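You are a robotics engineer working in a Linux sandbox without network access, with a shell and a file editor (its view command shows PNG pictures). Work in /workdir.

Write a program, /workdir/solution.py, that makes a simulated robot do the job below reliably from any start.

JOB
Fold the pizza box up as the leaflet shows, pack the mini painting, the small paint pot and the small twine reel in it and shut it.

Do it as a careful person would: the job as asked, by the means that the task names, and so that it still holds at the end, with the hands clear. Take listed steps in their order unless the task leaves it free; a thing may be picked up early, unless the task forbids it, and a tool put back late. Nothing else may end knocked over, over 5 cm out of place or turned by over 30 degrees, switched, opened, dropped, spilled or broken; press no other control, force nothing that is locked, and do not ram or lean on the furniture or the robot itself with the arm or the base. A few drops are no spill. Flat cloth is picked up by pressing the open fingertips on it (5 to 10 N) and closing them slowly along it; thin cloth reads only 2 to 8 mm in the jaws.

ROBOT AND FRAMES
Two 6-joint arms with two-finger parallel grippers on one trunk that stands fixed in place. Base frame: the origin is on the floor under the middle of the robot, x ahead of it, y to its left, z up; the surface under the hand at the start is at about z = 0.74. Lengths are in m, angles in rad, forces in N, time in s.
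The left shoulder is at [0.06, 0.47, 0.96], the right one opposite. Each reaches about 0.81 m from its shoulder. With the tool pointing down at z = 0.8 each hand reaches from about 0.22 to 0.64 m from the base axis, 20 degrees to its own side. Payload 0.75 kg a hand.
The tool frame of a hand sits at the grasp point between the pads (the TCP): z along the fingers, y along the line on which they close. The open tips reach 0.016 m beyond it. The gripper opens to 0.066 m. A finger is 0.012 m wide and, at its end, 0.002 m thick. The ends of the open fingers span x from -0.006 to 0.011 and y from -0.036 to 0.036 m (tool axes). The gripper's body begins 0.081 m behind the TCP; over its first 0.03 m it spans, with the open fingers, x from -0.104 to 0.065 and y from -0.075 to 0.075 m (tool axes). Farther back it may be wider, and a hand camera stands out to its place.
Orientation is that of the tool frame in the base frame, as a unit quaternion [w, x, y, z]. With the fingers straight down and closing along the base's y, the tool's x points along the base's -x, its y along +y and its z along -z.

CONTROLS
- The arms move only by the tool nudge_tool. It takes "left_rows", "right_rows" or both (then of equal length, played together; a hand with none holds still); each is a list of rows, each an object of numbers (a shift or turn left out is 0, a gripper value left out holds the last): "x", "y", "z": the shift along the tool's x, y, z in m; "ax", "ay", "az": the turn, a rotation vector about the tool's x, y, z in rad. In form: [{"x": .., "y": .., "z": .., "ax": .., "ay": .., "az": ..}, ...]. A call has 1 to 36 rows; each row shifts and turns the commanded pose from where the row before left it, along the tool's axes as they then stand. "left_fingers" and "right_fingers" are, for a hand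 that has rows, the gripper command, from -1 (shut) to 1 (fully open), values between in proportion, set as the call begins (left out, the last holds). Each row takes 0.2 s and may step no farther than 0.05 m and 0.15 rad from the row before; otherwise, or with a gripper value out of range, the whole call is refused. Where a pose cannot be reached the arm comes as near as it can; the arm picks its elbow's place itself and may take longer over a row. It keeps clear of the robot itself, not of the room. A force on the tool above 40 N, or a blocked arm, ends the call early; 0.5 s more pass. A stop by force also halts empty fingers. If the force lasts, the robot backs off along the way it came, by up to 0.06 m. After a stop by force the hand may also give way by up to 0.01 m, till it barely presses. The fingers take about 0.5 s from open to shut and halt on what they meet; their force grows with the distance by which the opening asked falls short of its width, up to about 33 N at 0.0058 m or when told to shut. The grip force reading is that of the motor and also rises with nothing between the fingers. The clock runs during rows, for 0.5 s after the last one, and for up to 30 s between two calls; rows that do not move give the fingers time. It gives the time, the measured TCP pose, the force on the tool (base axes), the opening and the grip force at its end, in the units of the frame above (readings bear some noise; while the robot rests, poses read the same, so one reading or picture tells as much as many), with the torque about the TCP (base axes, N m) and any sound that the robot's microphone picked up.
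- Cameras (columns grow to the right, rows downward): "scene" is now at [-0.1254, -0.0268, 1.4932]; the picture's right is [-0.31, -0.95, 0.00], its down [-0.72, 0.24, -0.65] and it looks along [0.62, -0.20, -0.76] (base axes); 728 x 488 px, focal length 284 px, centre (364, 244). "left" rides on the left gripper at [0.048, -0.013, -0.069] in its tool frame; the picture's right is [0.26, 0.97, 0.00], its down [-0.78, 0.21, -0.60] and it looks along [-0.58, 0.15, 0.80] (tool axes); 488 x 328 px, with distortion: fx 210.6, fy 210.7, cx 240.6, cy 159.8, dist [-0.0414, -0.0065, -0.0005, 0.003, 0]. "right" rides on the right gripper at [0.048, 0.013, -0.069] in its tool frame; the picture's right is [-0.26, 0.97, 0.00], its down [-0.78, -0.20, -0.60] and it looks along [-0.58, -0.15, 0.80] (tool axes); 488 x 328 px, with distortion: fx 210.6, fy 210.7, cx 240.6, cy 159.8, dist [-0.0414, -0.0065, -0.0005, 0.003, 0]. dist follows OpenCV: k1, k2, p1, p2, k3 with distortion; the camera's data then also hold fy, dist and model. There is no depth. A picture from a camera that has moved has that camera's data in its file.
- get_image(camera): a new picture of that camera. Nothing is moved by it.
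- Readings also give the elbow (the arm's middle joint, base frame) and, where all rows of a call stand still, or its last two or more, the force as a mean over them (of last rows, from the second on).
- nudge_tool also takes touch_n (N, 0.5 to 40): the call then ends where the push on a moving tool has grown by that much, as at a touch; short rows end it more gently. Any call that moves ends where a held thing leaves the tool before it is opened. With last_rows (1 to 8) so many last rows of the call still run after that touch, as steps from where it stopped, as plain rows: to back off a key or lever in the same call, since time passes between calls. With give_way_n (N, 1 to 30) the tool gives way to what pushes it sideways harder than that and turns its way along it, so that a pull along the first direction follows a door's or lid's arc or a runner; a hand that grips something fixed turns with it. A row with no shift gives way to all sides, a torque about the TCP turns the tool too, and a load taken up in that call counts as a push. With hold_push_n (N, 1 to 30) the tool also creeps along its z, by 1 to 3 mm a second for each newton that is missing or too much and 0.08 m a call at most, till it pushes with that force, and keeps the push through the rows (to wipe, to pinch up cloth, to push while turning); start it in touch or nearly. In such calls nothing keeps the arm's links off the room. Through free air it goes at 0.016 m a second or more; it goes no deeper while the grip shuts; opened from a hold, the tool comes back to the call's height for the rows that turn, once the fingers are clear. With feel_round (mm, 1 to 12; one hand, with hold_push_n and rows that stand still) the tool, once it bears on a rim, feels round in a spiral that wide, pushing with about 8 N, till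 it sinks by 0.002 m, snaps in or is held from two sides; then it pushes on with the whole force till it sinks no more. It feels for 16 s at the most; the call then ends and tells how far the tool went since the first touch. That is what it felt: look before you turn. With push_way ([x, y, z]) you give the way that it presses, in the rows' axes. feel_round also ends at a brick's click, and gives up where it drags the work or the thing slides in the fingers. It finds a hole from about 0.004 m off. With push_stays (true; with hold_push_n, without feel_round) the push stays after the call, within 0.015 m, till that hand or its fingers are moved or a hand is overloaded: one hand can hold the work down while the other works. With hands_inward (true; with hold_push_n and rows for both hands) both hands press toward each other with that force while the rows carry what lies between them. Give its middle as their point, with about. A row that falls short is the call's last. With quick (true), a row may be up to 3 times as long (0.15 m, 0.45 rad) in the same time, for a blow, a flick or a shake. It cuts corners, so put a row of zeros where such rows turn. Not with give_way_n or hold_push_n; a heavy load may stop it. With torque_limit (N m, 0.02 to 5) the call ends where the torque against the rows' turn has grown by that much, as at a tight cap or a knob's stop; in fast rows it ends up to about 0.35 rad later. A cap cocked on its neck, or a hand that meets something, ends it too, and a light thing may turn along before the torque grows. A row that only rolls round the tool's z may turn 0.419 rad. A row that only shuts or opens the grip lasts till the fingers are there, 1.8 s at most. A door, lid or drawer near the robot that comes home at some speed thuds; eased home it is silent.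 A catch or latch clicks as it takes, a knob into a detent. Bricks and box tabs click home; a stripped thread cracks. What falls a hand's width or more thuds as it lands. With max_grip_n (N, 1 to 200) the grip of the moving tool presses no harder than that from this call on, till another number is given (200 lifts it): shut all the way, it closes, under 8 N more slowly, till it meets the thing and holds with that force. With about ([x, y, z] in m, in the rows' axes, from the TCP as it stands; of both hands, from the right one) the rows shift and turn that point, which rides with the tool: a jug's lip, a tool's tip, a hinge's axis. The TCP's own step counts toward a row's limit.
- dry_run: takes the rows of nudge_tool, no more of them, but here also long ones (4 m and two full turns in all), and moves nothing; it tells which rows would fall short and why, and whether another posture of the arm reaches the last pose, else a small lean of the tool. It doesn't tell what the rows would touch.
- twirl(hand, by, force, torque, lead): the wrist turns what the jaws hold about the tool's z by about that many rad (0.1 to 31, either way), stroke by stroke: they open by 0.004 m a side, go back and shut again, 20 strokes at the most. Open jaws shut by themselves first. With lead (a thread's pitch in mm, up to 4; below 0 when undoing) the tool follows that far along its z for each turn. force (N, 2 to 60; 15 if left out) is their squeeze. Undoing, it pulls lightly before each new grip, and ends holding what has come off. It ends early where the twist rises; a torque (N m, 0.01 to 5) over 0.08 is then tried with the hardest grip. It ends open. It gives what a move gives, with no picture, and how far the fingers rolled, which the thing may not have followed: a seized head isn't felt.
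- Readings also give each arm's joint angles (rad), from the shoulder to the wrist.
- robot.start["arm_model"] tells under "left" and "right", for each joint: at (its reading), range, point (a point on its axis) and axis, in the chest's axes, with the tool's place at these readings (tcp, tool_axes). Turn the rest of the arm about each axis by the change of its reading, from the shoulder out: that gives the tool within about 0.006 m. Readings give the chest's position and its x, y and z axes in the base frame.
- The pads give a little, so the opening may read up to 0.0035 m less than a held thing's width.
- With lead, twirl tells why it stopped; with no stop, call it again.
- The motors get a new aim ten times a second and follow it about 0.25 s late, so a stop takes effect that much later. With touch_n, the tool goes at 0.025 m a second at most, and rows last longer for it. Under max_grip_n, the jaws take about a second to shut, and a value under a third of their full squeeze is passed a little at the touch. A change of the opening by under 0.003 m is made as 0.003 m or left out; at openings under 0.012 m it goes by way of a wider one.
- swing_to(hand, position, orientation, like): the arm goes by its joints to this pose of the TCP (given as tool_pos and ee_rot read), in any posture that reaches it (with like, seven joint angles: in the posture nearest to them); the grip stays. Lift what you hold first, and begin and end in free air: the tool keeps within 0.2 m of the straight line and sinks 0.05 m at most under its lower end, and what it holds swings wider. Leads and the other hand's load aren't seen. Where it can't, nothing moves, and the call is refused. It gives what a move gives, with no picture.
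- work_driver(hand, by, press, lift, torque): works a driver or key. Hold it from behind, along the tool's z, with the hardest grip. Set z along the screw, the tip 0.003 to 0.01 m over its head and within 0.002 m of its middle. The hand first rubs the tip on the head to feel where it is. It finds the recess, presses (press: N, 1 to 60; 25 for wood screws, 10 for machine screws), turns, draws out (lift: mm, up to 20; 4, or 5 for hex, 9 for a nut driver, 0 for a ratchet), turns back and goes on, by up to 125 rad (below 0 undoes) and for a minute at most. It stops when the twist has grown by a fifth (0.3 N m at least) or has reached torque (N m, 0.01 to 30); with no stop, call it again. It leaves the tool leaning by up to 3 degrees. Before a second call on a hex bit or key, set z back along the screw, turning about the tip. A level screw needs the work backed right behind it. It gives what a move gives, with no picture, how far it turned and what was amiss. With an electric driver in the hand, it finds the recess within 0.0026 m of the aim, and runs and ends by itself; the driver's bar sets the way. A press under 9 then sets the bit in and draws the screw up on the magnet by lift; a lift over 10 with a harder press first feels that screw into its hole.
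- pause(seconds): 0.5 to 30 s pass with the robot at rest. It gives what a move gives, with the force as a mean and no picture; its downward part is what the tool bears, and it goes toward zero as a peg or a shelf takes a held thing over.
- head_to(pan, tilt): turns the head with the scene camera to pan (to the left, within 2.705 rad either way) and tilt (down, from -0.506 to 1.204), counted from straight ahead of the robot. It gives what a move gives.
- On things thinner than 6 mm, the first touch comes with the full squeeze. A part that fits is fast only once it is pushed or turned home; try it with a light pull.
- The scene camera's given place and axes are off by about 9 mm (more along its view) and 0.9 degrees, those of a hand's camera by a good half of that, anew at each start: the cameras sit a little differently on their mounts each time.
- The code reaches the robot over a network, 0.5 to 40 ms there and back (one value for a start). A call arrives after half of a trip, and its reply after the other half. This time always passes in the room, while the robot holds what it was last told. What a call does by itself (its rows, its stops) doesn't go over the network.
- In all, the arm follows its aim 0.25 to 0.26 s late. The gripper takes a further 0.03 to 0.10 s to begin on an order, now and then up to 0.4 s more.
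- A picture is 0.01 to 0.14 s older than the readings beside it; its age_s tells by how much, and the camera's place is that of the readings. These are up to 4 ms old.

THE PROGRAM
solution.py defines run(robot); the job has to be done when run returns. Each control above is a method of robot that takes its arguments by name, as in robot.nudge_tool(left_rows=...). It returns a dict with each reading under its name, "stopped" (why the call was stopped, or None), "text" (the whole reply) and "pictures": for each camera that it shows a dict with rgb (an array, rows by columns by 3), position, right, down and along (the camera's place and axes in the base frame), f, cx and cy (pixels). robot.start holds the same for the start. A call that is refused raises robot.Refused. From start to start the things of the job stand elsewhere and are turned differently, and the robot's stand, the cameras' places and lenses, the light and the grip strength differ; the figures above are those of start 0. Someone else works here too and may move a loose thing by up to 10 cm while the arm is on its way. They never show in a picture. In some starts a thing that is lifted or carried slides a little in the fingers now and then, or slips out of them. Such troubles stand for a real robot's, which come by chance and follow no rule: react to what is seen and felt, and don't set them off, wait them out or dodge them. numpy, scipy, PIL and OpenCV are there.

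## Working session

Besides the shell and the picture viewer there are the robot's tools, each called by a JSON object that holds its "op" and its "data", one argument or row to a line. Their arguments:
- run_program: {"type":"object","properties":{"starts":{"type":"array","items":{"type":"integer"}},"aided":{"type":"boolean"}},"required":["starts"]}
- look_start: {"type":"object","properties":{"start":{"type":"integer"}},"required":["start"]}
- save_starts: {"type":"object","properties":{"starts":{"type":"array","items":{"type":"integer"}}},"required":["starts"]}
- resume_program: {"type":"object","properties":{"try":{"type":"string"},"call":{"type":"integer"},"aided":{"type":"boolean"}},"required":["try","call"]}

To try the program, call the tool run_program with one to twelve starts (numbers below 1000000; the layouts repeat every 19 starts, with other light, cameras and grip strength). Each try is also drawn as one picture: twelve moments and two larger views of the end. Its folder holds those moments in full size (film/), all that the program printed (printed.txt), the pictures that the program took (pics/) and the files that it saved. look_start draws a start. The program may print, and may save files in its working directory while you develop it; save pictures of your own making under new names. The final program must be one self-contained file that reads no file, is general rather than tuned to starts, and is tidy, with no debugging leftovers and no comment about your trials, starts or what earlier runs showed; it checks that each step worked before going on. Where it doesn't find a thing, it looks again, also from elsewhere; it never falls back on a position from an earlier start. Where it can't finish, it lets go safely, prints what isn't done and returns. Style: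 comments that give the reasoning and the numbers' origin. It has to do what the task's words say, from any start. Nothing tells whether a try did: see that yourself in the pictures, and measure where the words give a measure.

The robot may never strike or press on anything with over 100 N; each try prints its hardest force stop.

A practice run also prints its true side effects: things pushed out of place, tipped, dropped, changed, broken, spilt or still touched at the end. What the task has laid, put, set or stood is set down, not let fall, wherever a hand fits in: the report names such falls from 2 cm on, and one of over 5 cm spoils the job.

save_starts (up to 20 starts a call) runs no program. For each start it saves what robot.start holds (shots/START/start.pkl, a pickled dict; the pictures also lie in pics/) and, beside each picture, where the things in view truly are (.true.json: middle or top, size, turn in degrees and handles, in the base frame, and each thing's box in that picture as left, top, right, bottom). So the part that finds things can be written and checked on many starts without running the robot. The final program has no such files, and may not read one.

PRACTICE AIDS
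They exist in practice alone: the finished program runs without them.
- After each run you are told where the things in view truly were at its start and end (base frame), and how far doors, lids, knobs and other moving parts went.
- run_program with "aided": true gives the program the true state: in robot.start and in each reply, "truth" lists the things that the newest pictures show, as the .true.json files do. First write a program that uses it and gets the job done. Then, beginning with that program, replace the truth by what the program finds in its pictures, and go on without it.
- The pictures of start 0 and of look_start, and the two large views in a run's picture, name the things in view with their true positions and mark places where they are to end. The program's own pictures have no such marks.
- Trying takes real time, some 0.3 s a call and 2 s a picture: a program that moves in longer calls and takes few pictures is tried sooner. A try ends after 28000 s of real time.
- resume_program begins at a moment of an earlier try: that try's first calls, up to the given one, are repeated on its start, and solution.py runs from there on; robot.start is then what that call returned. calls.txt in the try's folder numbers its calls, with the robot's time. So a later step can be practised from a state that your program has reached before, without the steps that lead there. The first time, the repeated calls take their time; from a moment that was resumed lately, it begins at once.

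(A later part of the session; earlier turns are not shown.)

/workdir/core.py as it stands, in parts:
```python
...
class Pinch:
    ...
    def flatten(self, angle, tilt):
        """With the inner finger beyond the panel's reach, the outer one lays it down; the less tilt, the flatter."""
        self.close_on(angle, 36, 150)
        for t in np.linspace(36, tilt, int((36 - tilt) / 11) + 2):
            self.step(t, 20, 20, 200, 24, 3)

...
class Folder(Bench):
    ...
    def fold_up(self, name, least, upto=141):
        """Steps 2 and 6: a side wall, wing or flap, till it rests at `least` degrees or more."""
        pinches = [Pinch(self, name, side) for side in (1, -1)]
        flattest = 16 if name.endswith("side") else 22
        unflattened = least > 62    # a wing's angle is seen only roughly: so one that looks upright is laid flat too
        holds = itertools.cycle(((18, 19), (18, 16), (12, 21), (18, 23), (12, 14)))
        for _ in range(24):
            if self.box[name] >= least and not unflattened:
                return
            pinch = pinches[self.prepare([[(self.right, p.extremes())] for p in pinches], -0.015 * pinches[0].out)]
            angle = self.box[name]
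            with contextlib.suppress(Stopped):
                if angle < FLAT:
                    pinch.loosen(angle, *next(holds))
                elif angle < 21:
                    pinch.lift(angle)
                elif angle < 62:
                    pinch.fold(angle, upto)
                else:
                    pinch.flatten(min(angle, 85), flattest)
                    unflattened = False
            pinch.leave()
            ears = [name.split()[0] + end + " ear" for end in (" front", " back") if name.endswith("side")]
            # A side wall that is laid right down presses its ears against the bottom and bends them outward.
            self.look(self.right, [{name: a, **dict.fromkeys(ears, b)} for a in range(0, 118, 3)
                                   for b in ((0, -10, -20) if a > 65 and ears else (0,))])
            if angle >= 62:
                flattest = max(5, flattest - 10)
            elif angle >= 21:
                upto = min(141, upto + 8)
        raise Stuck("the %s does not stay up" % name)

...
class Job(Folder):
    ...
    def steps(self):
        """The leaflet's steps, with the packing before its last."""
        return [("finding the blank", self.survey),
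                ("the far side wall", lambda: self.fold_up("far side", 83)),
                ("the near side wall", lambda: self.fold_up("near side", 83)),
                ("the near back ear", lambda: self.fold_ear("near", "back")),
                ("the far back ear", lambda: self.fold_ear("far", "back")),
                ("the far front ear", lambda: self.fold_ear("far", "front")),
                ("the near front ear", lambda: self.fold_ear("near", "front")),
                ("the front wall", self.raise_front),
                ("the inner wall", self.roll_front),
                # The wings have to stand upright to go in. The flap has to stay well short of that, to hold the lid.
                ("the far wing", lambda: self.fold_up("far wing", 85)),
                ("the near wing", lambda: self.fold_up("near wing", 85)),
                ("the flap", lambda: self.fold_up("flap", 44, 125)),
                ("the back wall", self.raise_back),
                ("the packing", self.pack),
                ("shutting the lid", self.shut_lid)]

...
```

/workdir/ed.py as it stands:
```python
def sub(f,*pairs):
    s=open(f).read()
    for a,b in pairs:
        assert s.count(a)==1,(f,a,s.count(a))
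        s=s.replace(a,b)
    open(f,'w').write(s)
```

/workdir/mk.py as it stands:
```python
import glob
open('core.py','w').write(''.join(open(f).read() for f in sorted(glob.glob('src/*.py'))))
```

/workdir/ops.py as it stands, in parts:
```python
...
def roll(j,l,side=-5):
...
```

View /workdir/tmp/e392.png

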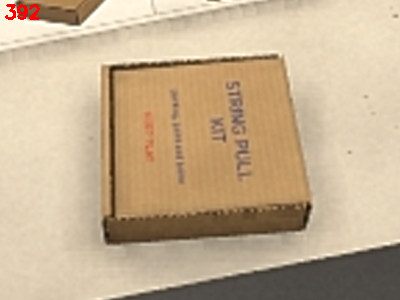

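```bash
cd /workdir; cat src/a_base.py src/d_room.py; sed -n 330,400p src/c_box.py
```

```text
"""Folds a pizza box from its flat blank as the leaflet shows, packs three things in it and shuts it.

The blank is known as a set of hinged panels. Before any work the errors of the cameras and of the
joint readings are measured on it. Every fold is then made with poses in the box's own frame, the
panels' angles are measured on new pictures, and what fell short is done again."""

import collections
import contextlib
import itertools
import re

import cv2
import numpy as np
from scipy.ndimage import map_coordinates
from scipy.spatial.transform import Rotation

MM = 0.001
TABLE = 0.74                    # height of the table top (given)
CARD = 0.003                    # thickness of the card
HANDS = ("left", "right")
UP = np.array([0.0, 0.0, 1.0])


class Stuck(Exception):
    """A step could not be done; the message says which."""


class Stopped(Exception):
    """A move ended early or could not be made."""


class Slipped(Stopped):
    """A move ended early because something left the jaws; the argument is the rest of the move."""


# ---------------------------------------------------------------- geometry

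def unit(v):
    v = np.asarray(v, float)
    return v / (np.linalg.norm(v, axis=-1, keepdims=True) + 1e-12)


def rot(v):
    """Rotation matrix of a rotation vector."""
    return cv2.Rodrigues(np.array(v, float))[0]


def rotvec(R):
    return Rotation.from_matrix(R).as_rotvec()


def turn_in_plane(a, i, j):
    """Rotation matrices, one for each angle in a, that turn axis i toward axis j."""
    R = np.zeros(np.shape(a) + (3, 3))
    R[..., 3 - i - j, 3 - i - j] = 1
    R[..., i, i] = R[..., j, j] = np.cos(a)
    R[..., j, i] = np.sin(a)
    R[..., i, j] = -np.sin(a)
    return R


def rot_z(a):
    return turn_in_plane(a, 0, 1)


def rot_y(a):
    return turn_in_plane(a, 2, 0)


def wrap(a):
    return (a + np.pi) % (2 * np.pi) - np.pi


def sind(a):
    return np.sin(np.radians(a))


def cosd(a):
    return np.cos(np.radians(a))


def tool_axes(along, closing):
    """Orientation of a tool whose fingers point `along` and close on `closing`."""
    z = unit(along)
    y = unit(closing - z * np.dot(closing, z))
    return np.column_stack([np.cross(y, z), y, z])


DOWN = tool_axes(-UP, np.array([0.0, 1.0, 0.0]))


# ---------------------------------------------------------------- cameras

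class Camera:
    """Pinhole camera with lens distortion; R's columns are right, down and along."""

    def __init__(self, R, t, lens):
        self.R, self.t, self.lens = R, t, lens

    @staticmethod
    def of(picture):
        axes = np.array([picture["right"], picture["down"], picture["along"]], float).T
        u, _, vt = np.linalg.svd(axes)
        lens = (picture["f"], picture.get("fy", picture["f"]), picture["cx"], picture["cy"],
                *picture.get("dist", np.zeros(5)))
        return Camera(u @ vt, np.array(picture["position"], float), lens)

    def moved(self, x):
        """The camera shifted by x[:3] and turned by the rotation vector x[3:]."""
        return Camera(rot(x[3:]) @ self.R, self.t + x[:3], self.lens)

    def carried(self, p, R):
        """The camera, given in a frame, as seen from outside that frame (p, R)."""
        return Camera(R @ self.R, p + R @ self.t, self.lens)

    def depth(self, points):
        return (points - self.t) @ self.R[:, 2]

    def project(self, points):
        fx, fy, cx, cy, k1, k2, p1, p2, k3 = self.lens
        q = (np.asarray(points, float) - self.t) @ self.R
        z = np.maximum(q[..., 2], 1e-3)
        x, y = q[..., 0] / z, q[..., 1] / z
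        r2 = np.minimum(x * x + y * y, 3.0)     # beyond this the lens polynomial folds back
        g = 1 + r2 * (k1 + r2 * (k2 + r2 * k3))
        return np.stack([fx * (x * g + 2 * p1 * x * y + p2 * (r2 + 2 * x * x)) + cx,
                         fy * (y * g + 2 * p2 * x * y + p1 * (r2 + 2 * y * y)) + cy], -1)

    def rays(self, pixels):
        fx, fy, cx, cy = self.lens[:4]
        K = np.array([[fx, 0, cx], [0, fy, cy], [0, 0, 1.0]])
        pixels = np.asarray(pixels, float).reshape(-1, 1, 2)
        xy = cv2.undistortPoints(pixels, K, np.array(self.lens[4:], float))[:, 0]
        return np.column_stack([xy, np.ones(len(xy))]) @ self.R.T

    def on_level(self, pixels, z):
        """Where the pixels' rays meet the level plane at height z."""
        d = self.rays(pixels)
        return self.t + d * ((z - self.t[2]) / np.minimum(d[:, 2], -1e-3))[:, None]


def level_view(image, camera, xs, ys, z):
    """The picture resampled on the grid xs (rows) by ys (columns) at height z; NaN off the picture."""
    X, Y = np.meshgrid(xs, ys, indexing="ij")
    at = camera.project(np.stack([X, Y, np.full_like(X, z)], -1)).astype(np.float32)
    return cv2.remap(image.astype(np.float32), at[..., 0], at[..., 1], cv2.INTER_LINEAR,
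                     borderMode=cv2.BORDER_CONSTANT, borderValue=(np.nan,) * 3)


def profiles(image, at, tangent, normal, steps):
    """Image values across edges: one row an edge point, averaged over 3 px along the edge."""
    xy = at[:, None] + normal[:, None] * steps[None, :, None]
    return sum(map_coordinates(image, [xy[..., 1] + k * tangent[:, 1:], xy[..., 0] + k * tangent[:, :1]],
                               order=1, mode="nearest") for k in (-1, 0, 1)) / 3


def peaks(score, steps):
    """Place (to a fraction of a step) and height of each row's highest true peak."""
    inner = score[:, 1:-1]
    is_peak = (inner >= score[:, :-2]) & (inner >= score[:, 2:]) & (score[:, :-2] > 0) & (score[:, 2:] > 0)
    heights = np.where(is_peak, inner, 0)
    i = heights.argmax(1) + 1
    rows = np.arange(len(i))
    a, b, c = score[rows, i - 1], score[rows, i], score[rows, i + 1]
    fraction = np.clip(0.5 * (a - c) / np.minimum(a - 2 * b + c, -1e-9), -1, 1)
    return steps[i] + fraction * (steps[1] - steps[0]), heights[rows, i - 1]


def robust_fit(residuals, start, scale, steps):
    """Gauss-Newton steps with Cauchy weights. residuals(x) gives (measurements, priors)."""
    x = np.array(start, float)
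    for _ in range(steps):
        r, prior = residuals(x)
        weights = np.r_[1 / np.sqrt(1 + (r / scale) ** 2), np.ones(len(prior))]
        now = np.r_[r, prior]
        J = np.column_stack([np.concatenate(residuals(x + d)) - now for d in np.eye(len(x)) * 1e-5]) / 1e-5
        step = np.linalg.lstsq(J * weights[:, None], -now * weights, rcond=None)[0]
        x += step
        if np.abs(step).max() < 2e-5:
            break
    return x


class Shot:
    """A picture, with its colours scaled so that the bare table reads (1, 1, 1)."""

    def __init__(self, name, picture, joints=None, width=None):
        self.name, self.joints, self.width = name, joints, width
        self.given = Camera.of(picture)
        raw = np.asarray(picture["rgb"], np.float32)
        self.rgb = raw / self.table_colour(raw)
        smooth = cv2.GaussianBlur(self.rgb, (0, 0), 0.65)
        self.light = smooth.mean(-1)    # table 1, card 0.8 and less in shade, robot under 0.4
        self.tint = tint_of(smooth)     # card 0.15 to 0.25, table and robot 0, tray -0.08

    def table_colour(self, raw):
        # Of the bright pixels that look onto the work area, the table's are the least brown
        # ones but for the bluish tray, which is darker.
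        rows, cols = np.mgrid[2:raw.shape[0]:6, 2:raw.shape[1]:6].reshape(2, -1)
        spots = self.given.on_level(np.column_stack([cols, rows]), TABLE)
        seen = raw[rows, cols]
        near = (spots[:, 0] > 0.15) & (spots[:, 0] < 0.75) & (np.abs(spots[:, 1] + 0.1) < 0.6)
        seen = seen[near] if near.sum() > 100 else seen
        seen = seen[seen.mean(1) > 0.7 * np.percentile(seen.mean(1), 90)]
        brown = np.log((seen[:, 0] + 1) / (seen[:, 2] + 1))
        return np.median(seen[brown < np.percentile(brown, 10) + 0.12], 0) + 1

    def shows(self, pixels, margin=4):
        rows, cols = self.light.shape
        return ((pixels > margin) & (pixels < np.array([cols, rows]) - 1 - margin)).all(-1)


def tint_of(rgb):
    """How much redder than blue a colour is, whatever the light on it."""
    return (rgb[..., 0] - rgb[..., 2]) / (rgb[..., 0] + rgb[..., 2] + 0.1)


def best_match(votes, xs, ys, shapes):
    """Slides each of shapes {turn: square array} over a top view. Best (x, y, turn) and its score."""
    best = (None, -np.inf)
    for turn, shape in shapes.items():
        score = cv2.filter2D(votes.astype(np.float32), -1, shape.astype(np.float32),
                             borderType=cv2.BORDER_CONSTANT) / shape[shape > 0].sum()
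        i, j = np.unravel_index(score.argmax(), score.shape)
        if score[i, j] > best[1]:
            best = (np.array([xs[i], ys[j], turn]), float(score[i, j]))
    return best


def drawn(polygons, cell, half):
    """The polygons (m, about the middle) filled in on a square top view of 2 half + 1 cells."""
    shape = np.zeros((2 * half + 1,) * 2, np.uint8)
    for corners in polygons:
        corners = np.round((corners[:, 1::-1] / cell + half) * 16).astype(np.int32)
        cv2.fillPoly(shape, [corners], 1, shift=4)
    return shape


def disc(cells):
    return cv2.getStructuringElement(cv2.MORPH_ELLIPSE, (2 * cells + 1,) * 2)


def ringed(shape, cells):
    """1 on the shape and -1 on a ring round it."""
    return 2.0 * shape - cv2.dilate(shape, disc(cells))


# ---------------------------------------------------------------- the things round the box

PLATE_FRONT, PLATE_TOP = 0.18, 0.845    # the robot keeps its hands this clear of its own base plate
TRAY = np.array([0.135, 0.055])         # half length and width
TRAY_TOP = TABLE + 0.025                # with the things on it
# The leaflet is an A3 sheet that leans back by about 30 degrees. On a top view at FIGURES_AT its two
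# large pictures of the shut box measure 63 square cm each; they lie this far behind its foot and
# to the left of its middle.
LEAFLET_HALF, LEAFLET_LEAN, LEAFLET_TOP = 0.21, 30, TABLE + 0.265
FIGURES_AT, FIGURE_AREA, FIGURES = TABLE + 0.04, 0.0063, np.array([[0.0351, 0.101], [0.0295, -0.102]])


def rectangle(half):
    return np.array([[1, 1], [1, -1], [-1, -1], [-1, 1]]) * half


def circle(radius):
    a = np.linspace(0, 2 * np.pi, 32, endpoint=False)
    return radius * np.column_stack([np.cos(a), np.sin(a)])


def turned_shapes(polygons, turns, cell, ring):
    """Templates for best_match: the polygons at each of the turns (degrees), with a ring round them."""
    half = int(max(np.linalg.norm(p, axis=1).max() for p in polygons) / cell) + ring + 2
    return {turn: ringed(drawn([p @ rot_z(turn)[:2, :2].T for p in polygons], cell, half), ring)
            for turn in np.radians(turns)}


def local(points, place):
    """Horizontal coordinates of points in the frame of a thing at place (x, y, turn)."""
    return (points[..., :2] - place[:2]) @ rot_z(place[2])[:2, :2]


class Room:
    """What the hands and the box have to keep clear of, from a scene picture without the arms."""

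    CELL = 0.003
    XS, YS = np.arange(0.1, 0.95, CELL), np.arange(-0.9, 0.7, CELL)

    def __init__(self, shot, camera, box):
        view = level_view(shot.rgb, camera, self.XS, self.YS, TABLE + 0.008)
        light, tint = view.mean(-1), tint_of(view)
        # The tray is bluish grey; whatever else is not bare table may be a thing on it.
        bare = (np.abs(tint) < 0.04) & (light > 0.78)
        votes = ((tint < -0.035) & (light > 0.52) & (light < 0.85)) - 1.0 * bare
        tray, fit = best_match(votes, self.XS, self.YS,
                               turned_shapes([rectangle(TRAY)], range(-90, 90, 2), self.CELL, 4))
        self.tray = tray if fit > 0.45 else None
        self.leaflet = self.find_leaflet(level_view(shot.rgb, camera, self.XS, self.YS, FIGURES_AT))

        # The table, or what is seen of it, ends at the first row or column with no bare spot.
        ends = (bare[:, np.abs(self.YS - box.place[1]) < 0.5].mean(1) < 0.08) & (self.XS < box.place[0])
        self.near_edge = self.XS[np.flatnonzero(ends).max(initial=0)]
        ends = ((light > 0.75)[np.abs(self.XS - 0.4) < 0.12].mean(0) < 0.3) & (self.YS < box.place[1] - 0.3)
        self.right_edge = self.YS[np.flatnonzero(ends).max(initial=0)]

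    def find_leaflet(self, view):
        """The middle of the leaflet's foot and its turn."""
        _, _, sizes, middles = cv2.connectedComponentsWithStats((tint_of(view) > 0.12).astype(np.uint8))
        spots = middles[:, ::-1] * self.CELL + [self.XS[0], self.YS[0]]
        spots = spots[np.abs(sizes[:, 4] * self.CELL ** 2 / FIGURE_AREA - 1) < 0.3]
        apart = FIGURES[0] - FIGURES[1]
        for left, right in itertools.permutations(spots, 2):
            turn = wrap(np.arctan2(*(left - right)[::-1]) - np.arctan2(*apart[::-1]))
            if abs(np.linalg.norm(left - right) - np.linalg.norm(apart)) < 0.012 and abs(turn) < 0.8:
                return np.r_[left - rot_z(turn)[:2, :2] @ FIGURES[0], turn]
        return None

    def on_table(self, points):
        return np.minimum(points[..., 0] - self.near_edge, points[..., 1] - self.right_edge)

    @staticmethod
    def from_plate(points):
        z = points[..., 2]      # the flat card passes under it
        return np.where(z > TABLE + 0.012, np.maximum(points[..., 0] - PLATE_FRONT, z - PLATE_TOP), 1.0)

    def room_at(self, points, tray=True):
        """How far points are from the base plate, the tray and the leaflet (below 0 inside)."""
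        z = points[..., 2]
        tray = np.maximum((np.abs(local(points, self.tray)) - TRAY).max(-1), z - TRAY_TOP) if tray else 1.0
        behind, aside = np.moveaxis(local(points, self.leaflet), -1, 0)
        leaflet = np.maximum((z - TABLE) * sind(LEAFLET_LEAN) - behind * cosd(LEAFLET_LEAN),
                             np.maximum(np.abs(aside) - LEAFLET_HALF, z - LEAFLET_TOP))
        return np.minimum(self.from_plate(points), np.minimum(tray, leaflet))
    for scale in (5, 0.6):
        x = robust_fit(residuals, x, scale, 5)
    return x[3:9], Box(x[:3]), np.median(np.abs(residuals(x)[0]))


LOCKED = {"front", "top", "inner", "far side", "near side", "far front ear", "near front ear"}     # by the tabs


def track(box, above, camera, guesses, arm=None, near=None):
    """The box as the scene camera's shot `above` and a hand's shot `near` show it.

    guesses lists the states {crease: angle} that the creases just worked on may be in. Returns
    the box, the arm's errors in this posture and the share of the edges that were found."""
    worked = {name for guess in guesses for name in guess}
    moving = carried_by(worked)
    # Folded creases give by some degrees when their neighbours are worked on; flat and locked ones don't.
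    giving = moving | (box.angles != 0) & ~(np.isin(NAMES, list(LOCKED)) & (box["top"] + box["inner"] > 175))
    # Edges that are found say nothing of card that is left unexplained: 8 px of that count as one edge point.
    votes = card_votes(above.rgb) / 8

    def matches(box, play, reach, panels):
        # A pixel of the scene camera covers about three of a hand's.
        return [Matches(shot, seen, box, reach * k, panels) for k, (shot, seen) in zip((1, 2), views(play))]

    def views(play):
        return [(above, camera)] + ([(near, arm.camera(near.joints + arm.usual_offsets + play))] if arm else [])

    def judged(found, box, play, within):
        good, bad = sum(each.tally(seen, box, within) for each, (_, seen) in zip(found, views(play)))
        return Fit(good - bad + covered(votes, camera, box), box, play, good / (good + bad + 1))

    def refine(box, play, reaches, panels):
        loose = np.flatnonzero(panels & giving)
        spread = np.r_[0.05, 0.05, 0.2, [0.2 if NAMES[k] in worked else 0.05 for k in loose], JOINT_PLAY]
        before = np.r_[box.place, np.radians(box.angles[loose]), np.zeros(6)]
        x = np.r_[before[:-6], play]

        def state(x):
            angles = box.angles.copy()
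            angles[loose] = np.degrees(x[3:-6])
            return Box(x[:3], angles), x[-6:]

        def residuals(x):
            now, play = state(x)
            r = [weight * each.misfit(seen, now)
                 for weight, each, (_, seen) in zip((1, 2 * SHARED), found, views(play))]
            return np.concatenate(r), (x - before) / spread

        for reach in reaches:
            found = matches(*state(x), reach, panels)
            x = robust_fit(residuals, x, max(0.4, reach / 4), 3)
        return judged(found, *state(x), 1.0)

    def fit_at(place):
        _, placed, play, _ = refine(Box(place, box.angles), np.zeros(6), (4, 2), ~moving)
        # Seen from one side, two angles of a panel can give nearly the same outline: try up to three.
        ranked = sorted((placed.bent(guess) for guess in guesses),
                        key=lambda bent: -judged(matches(bent, play, 1.5, moving), bent, play, 3.0).score)
        starts = []
        for bent in ranked or [placed]:
            if len(starts) < 3 and all(np.abs(bent.angles - other.angles).max() > 15 for other in starts):
                starts.append(bent)
        return max((refine(start, play, (3, 2, 1.5), ALL_PANELS) for start in starts), key=lambda fit: fit.score)

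    turns = np.arange(-24, 25, 2)
    states = [box] + [box.bent(guess) for guess in guesses[::max(1, len(guesses) // 5)]]
    fits = [fit_at(find_box(above, camera, states, turns, 0.12)[0].place)]
    if fits[0].share < 0.8:     # something else that is brown, like the table's edge, may have misled it
        again, _ = find_box(above, camera, [Box(box.place, fits[0].box.angles)], turns, 0.12)
        fits += [fit_at(box.place), refine(again, np.zeros(6), (4, 2, 1.5), ALL_PANELS)]
    return max(fits, key=lambda fit: fit.score)[1:]
```

```bash
cd /workdir; cat > /tmp/e4.py <<'E'
import sys; sys.path.insert(0,'/workdir')
from ed import sub
sub('src/f_fold.py',
("""        flattest = 16 if name.endswith("side") else 22
        unflattened = least > 62    # a wing's angle is seen only roughly: so one that looks upright is laid flat too
""","""        flattest = 16 if name.endswith("side") else 22      # tilts of the hand that bend either to about 150 degrees
        # A wing's angle is seen only roughly: however it looks, it is laid flat once, and twice if that is cut short.
        owed = 2 * name.endswith("wing")
"""),
("""            if self.box[name] >= least and not unflattened:
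""","""            if self.box[name] >= least and owed <= 0:
"""),
("""                    pinch.flatten(min(angle, 85), flattest)
                    unflattened = False
""","""                    owed -= 1
                    pinch.flatten(min(angle, 85), flattest)
                    owed = 0
"""),
("""            if angle >= 62:
                flattest = max(5, flattest - 10)
            elif angle >= 21:
                upto = min(141, upto + 8)
""","""            if 21 <= angle < 62:
                upto = min(141, upto + 8)
            elif angle >= 62 and self.box[name] < least:
                flattest = max(5, flattest - 8)
"""))
sub('src/g_pack.py',
("""                ("the far side wall", lambda""","""                # A side wall that leans out lifts its ears, and these then stand in the way of the roll.
                ("the far side wall", lambda"""))
E
python3 /tmp/e4.py; python3 mk.py; awk 'length>120' core.py; cp core.py solution.py; python3 -c "import solution"
```

```text
(no output)
```

{"op": "run_program", "data": {
  "starts": [570,571,572,573,575,576,578,579,581,584,585,588]
}}

```text
start 570: the program ran to its end; ended at 4712 s after 3500 calls; force stops 6, the hardest at 40 N; side effects: none; picture: runs/129_start570/film.png
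truly, at the start (base frame, m): pizza box middle [0.372, -0.217, 0.741], turned -175.0 degrees; mini painting middle [0.451, 0.087, 0.752], turned -99.0 degrees; pizza box inside top [0.372, -0.219, 0.743], turned -175.0 degrees; small paint pot middle [0.362, 0.102, 0.754], turned -99.0 degrees; small twine reel middle [0.285, 0.115, 0.754], turned -99.0 degrees; kit tray middle [0.372, 0.1, 0.745], turned -99.0 degrees; pizza box inner wall middle [0.356, -0.043, 0.741], turned to 0.0 degrees (shut 90.0, open 0.0); pizza box wall top middle [0.359, -0.07, 0.741], turned to -0.0 degrees (shut 90.0, open 0.0); pizza box right side middle [0.257, -0.228, 0.741], turned to 0.0 degrees (shut 90.0, open 0.0); pizza box right front ear middle [0.246, -0.106, 0.741], turned to -0.0 degrees (shut 90.0, open 0.0); pizza box front wall middle [0.361, -0.097, 0.741], turned to -0.0 degrees (shut 90.0, open 0.0); pizza box right back ear middle [0.269, -0.348, 0.741], turned to 0.0 degrees (shut 90.0, open 0.0); pizza box back wall middle [0.384, -0.338, 0.741], turned to -0.0 degrees (shut 90.0, open 0.0); pizza box left front ear middle [0.476, -0.085, 0.741], turned to -0.0 degrees (shut 90.0, open 0.0); pizza box left side middle [0.487, -0.207, 0.741], turned to 0.0 degrees (shut 90.0, open 0.0); pizza box left back ear middle [0.498, -0.326, 0.741], turned to 0.0 degrees (shut 90.0, open 0.0)
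truly, at the end (base frame, m): pizza box middle [0.414, -0.098, 0.741], turned 143.0 degrees; mini painting middle [0.451, 0.089, 0.752], turned -100.0 degrees; pizza box inside top [0.413, -0.099, 0.743], turned 143.0 degrees; small paint pot middle [0.362, 0.104, 0.754], turned -100.0 degrees; small twine reel middle [0.285, 0.117, 0.754], turned -100.0 degrees; pizza box lid flap middle [0.206, -0.377, 0.742], turned to 0.4 degrees (shut 90.0, open 0.0); pizza box left lid wing middle [0.353, -0.351, 0.753], turned to 36.8 degrees (shut 90.0, open 0.0); yellow t-shirt middle [0.515, 0.355, 0.762], its own corners (two of the hem, then the upper outer ends) [[0.566, 0.378, 0.743], [0.511, 0.349, 0.742], [0.483, 0.417, 0.741], [0.559, 0.24, 0.741]], the middle of its top edge [0.47, 0.32, 0.742], 22% lying open; pizza box lid middle [0.273, -0.288, 0.741], turned to 0.0 degrees (shut 90.0, open 0.0)
truly, parts that move: pizza box inner wall turns from 90 (shut) to 0 (open) degrees: 0 at the start, -0.1 to 109.3 on the way, 94.6 at the end; pizza box wall top turns from 90 (shut) to 0 (open) degrees: -0 at the start, -0.2 to 97.6 on the way, 84.5 at the end; pizza box right side turns from 90 (shut) to 0 (open) degrees: 0 at the start, 0 to 145.1 on the way, 88.9 at the end; pizza box right front ear turns from 90 (shut) to 0 (open) degrees: -0 at the start, -24 to 164.6 on the way, 89.6 at the end; pizza box front wall turns from 90 (shut) to 0 (open) degrees: -0 at the start, -0.3 to 91.7 on the way, 89.4 at the end; pizza box right back ear turns from 90 (shut) to 0 (open) degrees: 0 at the start, -24 to 172 on the way, 91.4 at the end; pizza box back wall turns from 90 (shut) to 0 (open) degrees: -0 at the start, -0.3 to 1.1 on the way, -0 at the end; pizza box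 left front ear turns from 90 (shut) to 0 (open) degrees: -0 at the start, -24.1 to 166.7 on the way, 89.6 at the end
Done after 80 s: finding the blank
Done after 195 s: the far side wall
Done after 413 s: the near side wall
Done after 472 s: the near back ear
Done after 535 s: the far back ear
Done after 572 s: the far front ear
Done after 627 s: the near front ear
Done after 678 s: the front wall
Done after 747 s: the inner wall
Trouble with the far wing: the far wing does not stay up
Trouble with the far wing: the far wing does not stay up
Trouble with the far wing: the far wing does not stay up
Not done: the far wing, the near wing, the flap, the back wall, the packing, shutting the lid

start 571: the program ran to its end; ended at 1226 s after 823 calls; force stops 1, the hardest at 40 N; side effects: none; picture: runs/129_start571/film.png
truly, at the start (base frame, m): pizza box middle [0.348, -0.054, 0.741], turned 145.0 degrees; mini painting middle [0.514, 0.237, 0.752], turned -102.0 degrees; pizza box inside top [0.347, -0.056, 0.743], turned 145.0 degrees; small paint pot middle [0.426, 0.255, 0.754], turned -102.0 degrees; small twine reel middle [0.35, 0.271, 0.754], turned -102.0 degrees; pizza box right side middle [0.254, 0.013, 0.741], turned to 0.0 degrees (shut 90.0, open 0.0); kit tray middle [0.436, 0.253, 0.745], turned -102.0 degrees; pizza box right back ear middle [0.185, -0.086, 0.741], turned to 0.0 degrees (shut 90.0, open 0.0); pizza box right front ear middle [0.325, 0.113, 0.741], turned to -0.0 degrees (shut 90.0, open 0.0); pizza box back wall middle [0.279, -0.153, 0.741], turned to -0.0 degrees (shut 90.0, open 0.0); pizza box front wall middle [0.418, 0.044, 0.741], turned to -0.0 degrees (shut 90.0, open 0.0); pizza box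 wall top middle [0.434, 0.067, 0.741], turned to -0.0 degrees (shut 90.0, open 0.0); pizza box left side middle [0.443, -0.121, 0.741], turned to 0.0 degrees (shut 90.0, open 0.0); pizza box inner wall middle [0.45, 0.089, 0.741], turned to 0.0 degrees (shut 90.0, open 0.0); yellow t-shirt middle [0.515, 0.505, 0.762], its own corners (two of the hem, then the upper outer ends) [[0.565, 0.529, 0.743], [0.511, 0.5, 0.742], [0.482, 0.567, 0.741], [0.559, 0.39, 0.741]], the middle of its top edge [0.469, 0.47, 0.742], 22% lying open; pizza box left back ear middle [0.373, -0.219, 0.741], turned to 0.0 degrees (shut 90.0, open 0.0)
truly, at the end (base frame, m): pizza box middle [0.332, -0.056, 0.741], turned 171.0 degrees; mini painting middle [0.296, -0.088, 0.751], turned 171.0 degrees; pizza box inside top [0.331, -0.057, 0.743], turned 171.0 degrees; small paint pot middle [0.365, -0.086, 0.753], turned 26.0 degrees; small twine reel middle [0.347, -0.014, 0.753], turned 25.0 degrees; yellow t-shirt middle [0.515, 0.505, 0.762], its own corners (two of the hem, then the upper outer ends) [[0.565, 0.529, 0.743], [0.511, 0.5, 0.742], [0.482, 0.567, 0.741], [0.559, 0.39, 0.741]], the middle of its top edge [0.469, 0.47, 0.742], 22% lying open; kit tray middle [0.436, 0.253, 0.745], turned -102.0 degrees
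truly, parts that move: pizza box right side turns from 90 (shut) to 0 (open) degrees: 0 at the start, 0 to 150.9 on the way, 89.6 at the end; pizza box right back ear turns from 90 (shut) to 0 (open) degrees: 0 at the start, -37 to 172 on the way, 89.8 at the end; pizza box right front ear turns from 90 (shut) to 0 (open) degrees: -0 at the start, -36.6 to 166.4 on the way, 89.6 at the end; pizza box back wall turns from 90 (shut) to 0 (open) degrees: -0 at the start, -0.4 to 90.7 on the way, 87.6 at the end; pizza box front wall turns from 90 (shut) to 0 (open) degrees: -0 at the start, -1.2 to 90.6 on the way, 89.4 at the end; pizza box wall top turns from 90 (shut) to 0 (open) degrees: -0 at the start, -0.2 to 97.6 on the way, 83.2 at the end; pizza box left side turns from 90 (shut) to 0 (open) degrees: 0 at the start, 0 to 158.9 on the way, 90.8 at the end; pizza box inner wall turns from 90 (shut) to 0 (open) degrees: 0 at the start, 0 to 110.4 on the way, 95.9 at the end
Done after 87 s: finding the blank
Done after 189 s: the far side wall
Done after 327 s: the near side wall
Done after 388 s: the near back ear
Done after 423 s: the far back ear
Done after 483 s: the far front ear
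Done after 541 s: the near front ear
Done after 569 s: the front wall
Done after 633 s: the inner wall
Done after 749 s: the far wing
Done after 884 s: the near wing
Done after 954 s: the flap
Done after 1054 s: the back wall
Done after 1163 s: the packing
Done after 1226 s: shutting the lid
The box is folded, packed and shut.

start 572: the program ran to its end; ended at 1260 s after 854 calls; force stops 4, the hardest at 41 N; side effects: none; picture: runs/129_start572/film.png
truly, at the start (base frame, m): pizza box middle [0.33, -0.053, 0.741], turned 157.0 degrees; mini painting middle [0.394, 0.238, 0.752], turned 107.0 degrees; pizza box inside top [0.33, -0.054, 0.743], turned 157.0 degrees; small paint pot middle [0.48, 0.264, 0.754], turned 107.0 degrees; small twine reel middle [0.555, 0.286, 0.754], turned 107.0 degrees; pizza box right side middle [0.223, -0.008, 0.741], turned to 0.0 degrees (shut 90.0, open 0.0); pizza box front wall middle [0.376, 0.059, 0.741], turned to -0.0 degrees (shut 90.0, open 0.0); pizza box right front ear middle [0.27, 0.105, 0.741], turned to -0.0 degrees (shut 90.0, open 0.0); pizza box wall top middle [0.387, 0.084, 0.741], turned to -0.0 degrees (shut 90.0, open 0.0); pizza box inner wall middle [0.397, 0.109, 0.741], turned to 0.0 degrees (shut 90.0, open 0.0); pizza box back wall middle [0.284, -0.164, 0.741], turned to -0.0 degrees (shut 90.0, open 0.0); pizza box right back ear middle [0.178, -0.12, 0.741], turned to 0.0 degrees (shut 90.0, open 0.0); pizza box left side middle [0.437, -0.097, 0.741], turned to 0.0 degrees (shut 90.0, open 0.0); pizza box left front ear middle [0.484, 0.016, 0.741], turned to -0.0 degrees (shut 90.0, open 0.0); pizza box left back ear middle [0.391, -0.208, 0.741], turned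 to 0.0 degrees (shut 90.0, open 0.0); kit tray middle [0.471, 0.261, 0.745], turned 107.0 degrees
truly, at the end (base frame, m): pizza box middle [0.355, -0.083, 0.741], turned 179.0 degrees; mini painting middle [0.323, -0.117, 0.751], turned 177.0 degrees; pizza box inside top [0.355, -0.084, 0.743], turned 179.0 degrees; small paint pot middle [0.395, -0.109, 0.753], turned 30.0 degrees; small twine reel middle [0.365, -0.043, 0.753], turned -1.0 degrees; yellow t-shirt middle [0.515, 0.505, 0.762], its own corners (two of the hem, then the upper outer ends) [[0.565, 0.529, 0.743], [0.511, 0.5, 0.742], [0.482, 0.567, 0.741], [0.559, 0.39, 0.741]], the middle of its top edge [0.469, 0.47, 0.742], 22% lying open; kit tray middle [0.471, 0.261, 0.745], turned 107.0 degrees
truly, parts that move: pizza box right side turns from 90 (shut) to 0 (open) degrees: 0 at the start, 0 to 148.4 on the way, 89.6 at the end; pizza box front wall turns from 90 (shut) to 0 (open) degrees: -0 at the start, -0.1 to 91.8 on the way, 89.5 at the end; pizza box right front ear turns from 90 (shut) to 0 (open) degrees: -0 at the start, -32 to 168.1 on the way, 89.6 at the end; pizza box wall top turns from 90 (shut) to 0 (open) degrees: -0 at the start, -0.2 to 97 on the way, 82.7 at the end; pizza box inner wall turns from 90 (shut) to 0 (open) degrees: 0 at the start, -0.1 to 109.7 on the way, 96.6 at the end; pizza box back wall turns from 90 (shut) to 0 (open) degrees: -0 at the start, -0.6 to 90.6 on the way, 87.5 at the end; pizza box right back ear turns from 90 (shut) to 0 (open) degrees: 0 at the start, -32.2 to 172 on the way, 89.6 at the end; pizza box left side turns from 90 (shut) to 0 (open) degrees: 0 at the start, 0 to 149.3 on the way, 89.6 at the end
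Done after 87 s: finding the blank
Done after 186 s: the far side wall
Done after 360 s: the near side wall
Done after 405 s: the near back ear
Done after 440 s: the far back ear
Done after 499 s: the far front ear
Done after 554 s: the near front ear
Done after 602 s: the front wall
Done after 666 s: the inner wall
Done after 780 s: the far wing
Done after 892 s: the near wing
Done after 963 s: the flap
Done after 1061 s: the back wall
Done after 1175 s: the packing
Done after 1260 s: shutting the lid
The box is folded, packed and shut.

start 573: the program ran to its end; ended at 1292 s after 872 calls; force stops 1, the hardest at 40 N; side effects: none; picture: runs/129_start573/film.png
truly, at the start (base frame, m): pizza box middle [0.418, -0.153, 0.741], turned -171.0 degrees; mini painting middle [0.332, 0.159, 0.752], turned 97.0 degrees; pizza box inside top [0.418, -0.154, 0.743], turned -171.0 degrees; small paint pot middle [0.421, 0.169, 0.754], turned 97.0 degrees; small twine reel middle [0.499, 0.178, 0.754], turned 97.0 degrees; pizza box right side middle [0.304, -0.171, 0.741], turned to 0.0 degrees (shut 90.0, open 0.0); pizza box right front ear middle [0.285, -0.05, 0.741], turned to -0.0 degrees (shut 90.0, open 0.0); pizza box front wall middle [0.399, -0.033, 0.741], turned to -0.0 degrees (shut 90.0, open 0.0); pizza box wall top middle [0.395, -0.006, 0.741], turned to -0.0 degrees (shut 90.0, open 0.0); pizza box right back ear middle [0.322, -0.289, 0.741], turned to 0.0 degrees (shut 90.0, open 0.0); pizza box inner wall middle [0.391, 0.02, 0.741], turned to 0.0 degrees (shut 90.0, open 0.0); pizza box back wall middle [0.437, -0.272, 0.741], turned to -0.0 degrees (shut 90.0, open 0.0); kit tray middle [0.411, 0.168, 0.745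], turned 97.0 degrees; pizza box left side middle [0.532, -0.135, 0.741], turned to 0.0 degrees (shut 90.0, open 0.0); pizza box left front ear middle [0.513, -0.014, 0.741], turned to -0.0 degrees (shut 90.0, open 0.0); pizza box left back ear middle [0.551, -0.254, 0.741], turned to 0.0 degrees (shut 90.0, open 0.0)
truly, at the end (base frame, m): pizza box middle [0.35, -0.141, 0.741], turned 178.0 degrees; mini painting middle [0.319, -0.17, 0.751], turned 177.0 degrees; pizza box inside top [0.349, -0.143, 0.743], turned 178.0 degrees; small paint pot middle [0.382, -0.166, 0.753], turned -166.0 degrees; small twine reel middle [0.362, -0.094, 0.753], turned 48.0 degrees; yellow t-shirt middle [0.565, 0.405, 0.762], its own corners (two of the hem, then the upper outer ends) [[0.616, 0.428, 0.743], [0.561, 0.399, 0.742], [0.533, 0.467, 0.741], [0.609, 0.29, 0.741]], the middle of its top edge [0.52, 0.37, 0.742], 22% lying open; pizza box back wall middle [0.347, -0.239, 0.766], turned to 87.5 degrees (shut 90.0, open 0.0); pizza box right back ear middle [0.282, -0.233, 0.766], turned to 89.4 degrees (shut 90.0, open 0.0); pizza box left back ear middle [0.412, -0.237, 0.766], turned to 89.4 degrees (shut 90.0, open 0.0)
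truly, parts that move: pizza box right side turns from 90 (shut) to 0 (open) degrees: 0 at the start, 0 to 145.7 on the way, 89.6 at the end; pizza box right front ear turns from 90 (shut) to 0 (open) degrees: -0 at the start, -25.3 to 168 on the way, 89.6 at the end; pizza box front wall turns from 90 (shut) to 0 (open) degrees: -0 at the start, -0.1 to 92 on the way, 89.5 at the end; pizza box wall top turns from 90 (shut) to 0 (open) degrees: -0 at the start, -0.2 to 96.9 on the way, 81.5 at the end; pizza box right back ear turns from 90 (shut) to 0 (open) degrees: 0 at the start, -25.3 to 172 on the way, 89.4 at the end; pizza box inner wall turns from 90 (shut) to 0 (open) degrees: 0 at the start, 0 to 110.1 on the way, 97.6 at the end; pizza box back wall turns from 90 (shut) to 0 (open) degrees: -0 at the start, -0.5 to 90.6 on the way, 87.5 at the end; pizza box left side turns from 90 (shut) to 0 (open) degrees: 0 at the start, 0 to 147.3 on the way, 89.6 at the end
Done after 87 s: finding the blank
Done after 197 s: the far side wall
Done after 311 s: the near side wall
Done after 371 s: the near back ear
Done after 405 s: the far back ear
Done after 464 s: the far front ear
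Done after 521 s: the near front ear
Done after 568 s: the front wall
Done after 684 s: the inner wall
Done after 802 s: the far wing
Done after 930 s: the near wing
Done after 990 s: the flap
Done after 1083 s: the back wall
Done after 1205 s: the packing
Done after 1292 s: shutting the lid
The box is folded, packed and shut.

start 575: the program ran to its end; ended at 1349 s after 918 calls; force stops 1, the hardest at 40 N; side effects: none; picture: runs/129_start575/film.png
truly, at the start (base frame, m): pizza box middle [0.293, -0.195, 0.741], turned 177.0 degrees; mini painting middle [0.38, 0.159, 0.752], turned 73.0 degrees; pizza box inside top [0.293, -0.196, 0.743], turned 177.0 degrees; small paint pot middle [0.466, 0.133, 0.754], turned 73.0 degrees; small twine reel middle [0.541, 0.111, 0.754], turned 73.0 degrees; kit tray middle [0.457, 0.136, 0.745], turned 73.0 degrees; pizza box front wall middle [0.299, -0.074, 0.741], turned to -0.0 degrees (shut 90.0, open 0.0); pizza box wall top middle [0.3, -0.047, 0.741], turned to -0.0 degrees (shut 90.0, open 0.0); pizza box left front ear middle [0.414, -0.078, 0.741], turned to -0.0 degrees (shut 90.0, open 0.0); pizza box inner wall middle [0.302, -0.02, 0.741], turned to 0.0 degrees (shut 90.0, open 0.0); pizza box left side middle [0.409, -0.2, 0.741], turned to 0.0 degrees (shut 90.0, open 0.0); yellow t-shirt middle [0.465, 0.405, 0.762], its own corners (two of the hem, then the upper outer ends) [[0.516, 0.428, 0.743], [0.461, 0.399, 0.742], [0.433, 0.467, 0.741], [0.509, 0.29, 0.741]], the middle of its top edge [0.42, 0.37, 0.742], 22% lying open; pizza box right side middle [0.178, -0.189, 0.741], turned to 0.0 degrees (shut 90.0, open 0.0); box leaflet middle [0.58, -0.267, 0.873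], turned -94.0 degrees; pizza box back wall middle [0.287, -0.315, 0.741], turned to -0.0 degrees (shut 90.0, open 0.0); pizza box left back ear middle [0.402, -0.32, 0.741], turned to 0.0 degrees (shut 90.0, open 0.0)
truly, at the end (base frame, m): pizza box middle [0.307, -0.072, 0.741], turned -172.0 degrees; mini painting middle [0.283, -0.107, 0.751], turned 8.0 degrees; pizza box inside top [0.307, -0.073, 0.743], turned -172.0 degrees; small paint pot middle [0.349, -0.091, 0.753], turned 143.0 degrees; small twine reel middle [0.308, -0.019, 0.753], turned 36.0 degrees; yellow t-shirt middle [0.465, 0.405, 0.762], its own corners (two of the hem, then the upper outer ends) [[0.516, 0.428, 0.743], [0.461, 0.399, 0.742], [0.433, 0.467, 0.741], [0.509, 0.29, 0.741]], the middle of its top edge [0.42, 0.37, 0.742], 22% lying open
truly, parts that move: pizza box front wall turns from 90 (shut) to 0 (open) degrees: -0 at the start, -1.1 to 90.7 on the way, 89.4 at the end; pizza box wall top turns from 90 (shut) to 0 (open) degrees: -0 at the start, -0.2 to 97.4 on the way, 82.4 at the end; pizza box left front ear turns from 90 (shut) to 0 (open) degrees: -0 at the start, -42.1 to 165.5 on the way, 89.6 at the end; pizza box inner wall turns from 90 (shut) to 0 (open) degrees: 0 at the start, 0 to 109.8 on the way, 96.7 at the end; pizza box left side turns from 90 (shut) to 0 (open) degrees: 0 at the start, 0 to 151.8 on the way, 89.5 at the end; pizza box right side turns from 90 (shut) to 0 (open) degrees: 0 at the start, 0 to 152.3 on the way, 89.5 at the end; pizza box back wall turns from 90 (shut) to 0 (open) degrees: -0 at the start, -0.5 to 90.6 on the way, 89.4 at the end; pizza box left back ear turns from 90 (shut) to 0 (open) degrees: 0 at the start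, -42.6 to 172 on the way, 91.1 at the end
Done after 82 s: finding the blank
Done after 200 s: the far side wall
Done after 337 s: the near side wall
Done after 390 s: the near back ear
Done after 445 s: the far back ear
Done after 502 s: the far front ear
Done after 597 s: the near front ear
Done after 659 s: the front wall
Done after 725 s: the inner wall
Done after 837 s: the far wing
Done after 1007 s: the near wing
Done after 1090 s: the flap
Done after 1154 s: the back wall
Done after 1259 s: the packing
Done after 1349 s: shutting the lid
The box is folded, packed and shut.

start 576: the program ran to its end; ended at 1256 s after 875 calls; force stops 7, the hardest at 41 N; side effects: none; picture: runs/129_start576/film.png
truly, at the start (base frame, m): pizza box middle [0.381, -0.15, 0.741], turned 161.0 degrees; mini painting middle [0.47, 0.118, 0.752], turned 88.0 degrees; pizza box inside top [0.38, -0.152, 0.743], turned 161.0 degrees; small paint pot middle [0.56, 0.116, 0.754], turned 88.0 degrees; small twine reel middle [0.638, 0.114, 0.754], turned 88.0 degrees; pizza box back wall middle [0.341, -0.264, 0.741], turned to -0.0 degrees (shut 90.0, open 0.0); pizza box left back ear middle [0.451, -0.301, 0.741], turned to 0.0 degrees (shut 90.0, open 0.0); pizza box right back ear middle [0.232, -0.226, 0.741], turned to 0.0 degrees (shut 90.0, open 0.0); pizza box left side middle [0.49, -0.188, 0.741], turned to 0.0 degrees (shut 90.0, open 0.0); pizza box right side middle [0.271, -0.112, 0.741], turned to 0.0 degrees (shut 90.0, open 0.0); pizza box lid middle [0.304, -0.373, 0.741], turned to 0.0 degrees (shut 90.0, open 0.0); pizza box front wall middle [0.42, -0.036, 0.741], turned to -0.0 degrees (shut 90.0, open 0.0); pizza box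 left lid wing middle [0.403, -0.411, 0.741], turned to 0.0 degrees (shut 90.0, open 0.0); pizza box right lid wing middle [0.203, -0.342, 0.741], turned to 0.0 degrees (shut 90.0, open 0.0); pizza box wall top middle [0.429, -0.01, 0.741], turned to -0.0 degrees (shut 90.0, open 0.0); pizza box left front ear middle [0.53, -0.072, 0.741], turned to -0.0 degrees (shut 90.0, open 0.0)
truly, at the end (base frame, m): pizza box middle [0.355, -0.046, 0.741], turned 175.0 degrees; mini painting middle [0.321, -0.077, 0.751], turned -6.0 degrees; pizza box inside top [0.355, -0.048, 0.743], turned 175.0 degrees; small paint pot middle [0.392, -0.074, 0.753], turned 114.0 degrees; small twine reel middle [0.369, -0.006, 0.753], turned 145.0 degrees; yellow t-shirt middle [0.515, 0.405, 0.762], its own corners (two of the hem, then the upper outer ends) [[0.566, 0.428, 0.743], [0.511, 0.399, 0.742], [0.483, 0.467, 0.741], [0.559, 0.29, 0.741]], the middle of its top edge [0.47, 0.37, 0.742], 22% lying open
truly, parts that move: pizza box back wall turns from 90 (shut) to 0 (open) degrees: -0 at the start, -0.5 to 90.6 on the way, 88.2 at the end; pizza box left back ear turns from 90 (shut) to 0 (open) degrees: 0 at the start, -34.4 to 172 on the way, 90.6 at the end; pizza box right back ear turns from 90 (shut) to 0 (open) degrees: 0 at the start, -22.6 to 172 on the way, 90.4 at the end; pizza box left side turns from 90 (shut) to 0 (open) degrees: 0 at the start, 0 to 150.1 on the way, 89.6 at the end; pizza box right side turns from 90 (shut) to 0 (open) degrees: 0 at the start, 0 to 144.8 on the way, 89.6 at the end; pizza box lid turns from 90 (shut) to 0 (open) degrees: 0 at the start, -1.4 to 93.9 on the way, 93.9 at the end; pizza box front wall turns from 90 (shut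) to 0 (open) degrees: -0 at the start, -0.1 to 90.8 on the way, 89.5 at the end; pizza box left lid wing turns from 90 (shut) to 0 (open) degrees: 0 at the start, 0 to 162.1 on the way, 90.5 at the end
Done after 80 s: finding the blank
Done after 197 s: the far side wall
Done after 387 s: the near side wall
Done after 448 s: the near back ear
Done after 482 s: the far back ear
Done after 520 s: the far front ear
Done after 579 s: the near front ear
Done after 607 s: the front wall
Done after 674 s: the inner wall
Done after 790 s: the far wing
Done after 903 s: the near wing
Done after 1005 s: the flap
Done after 1086 s: the back wall
Done after 1193 s: the packing
Done after 1256 s: shutting the lid
The box is folded, packed and shut.

start 578: the program ran to its end; ended at 1220 s after 859 calls; force stops 7, the hardest at 41 N; side effects: none; picture: runs/129_start578/film.png
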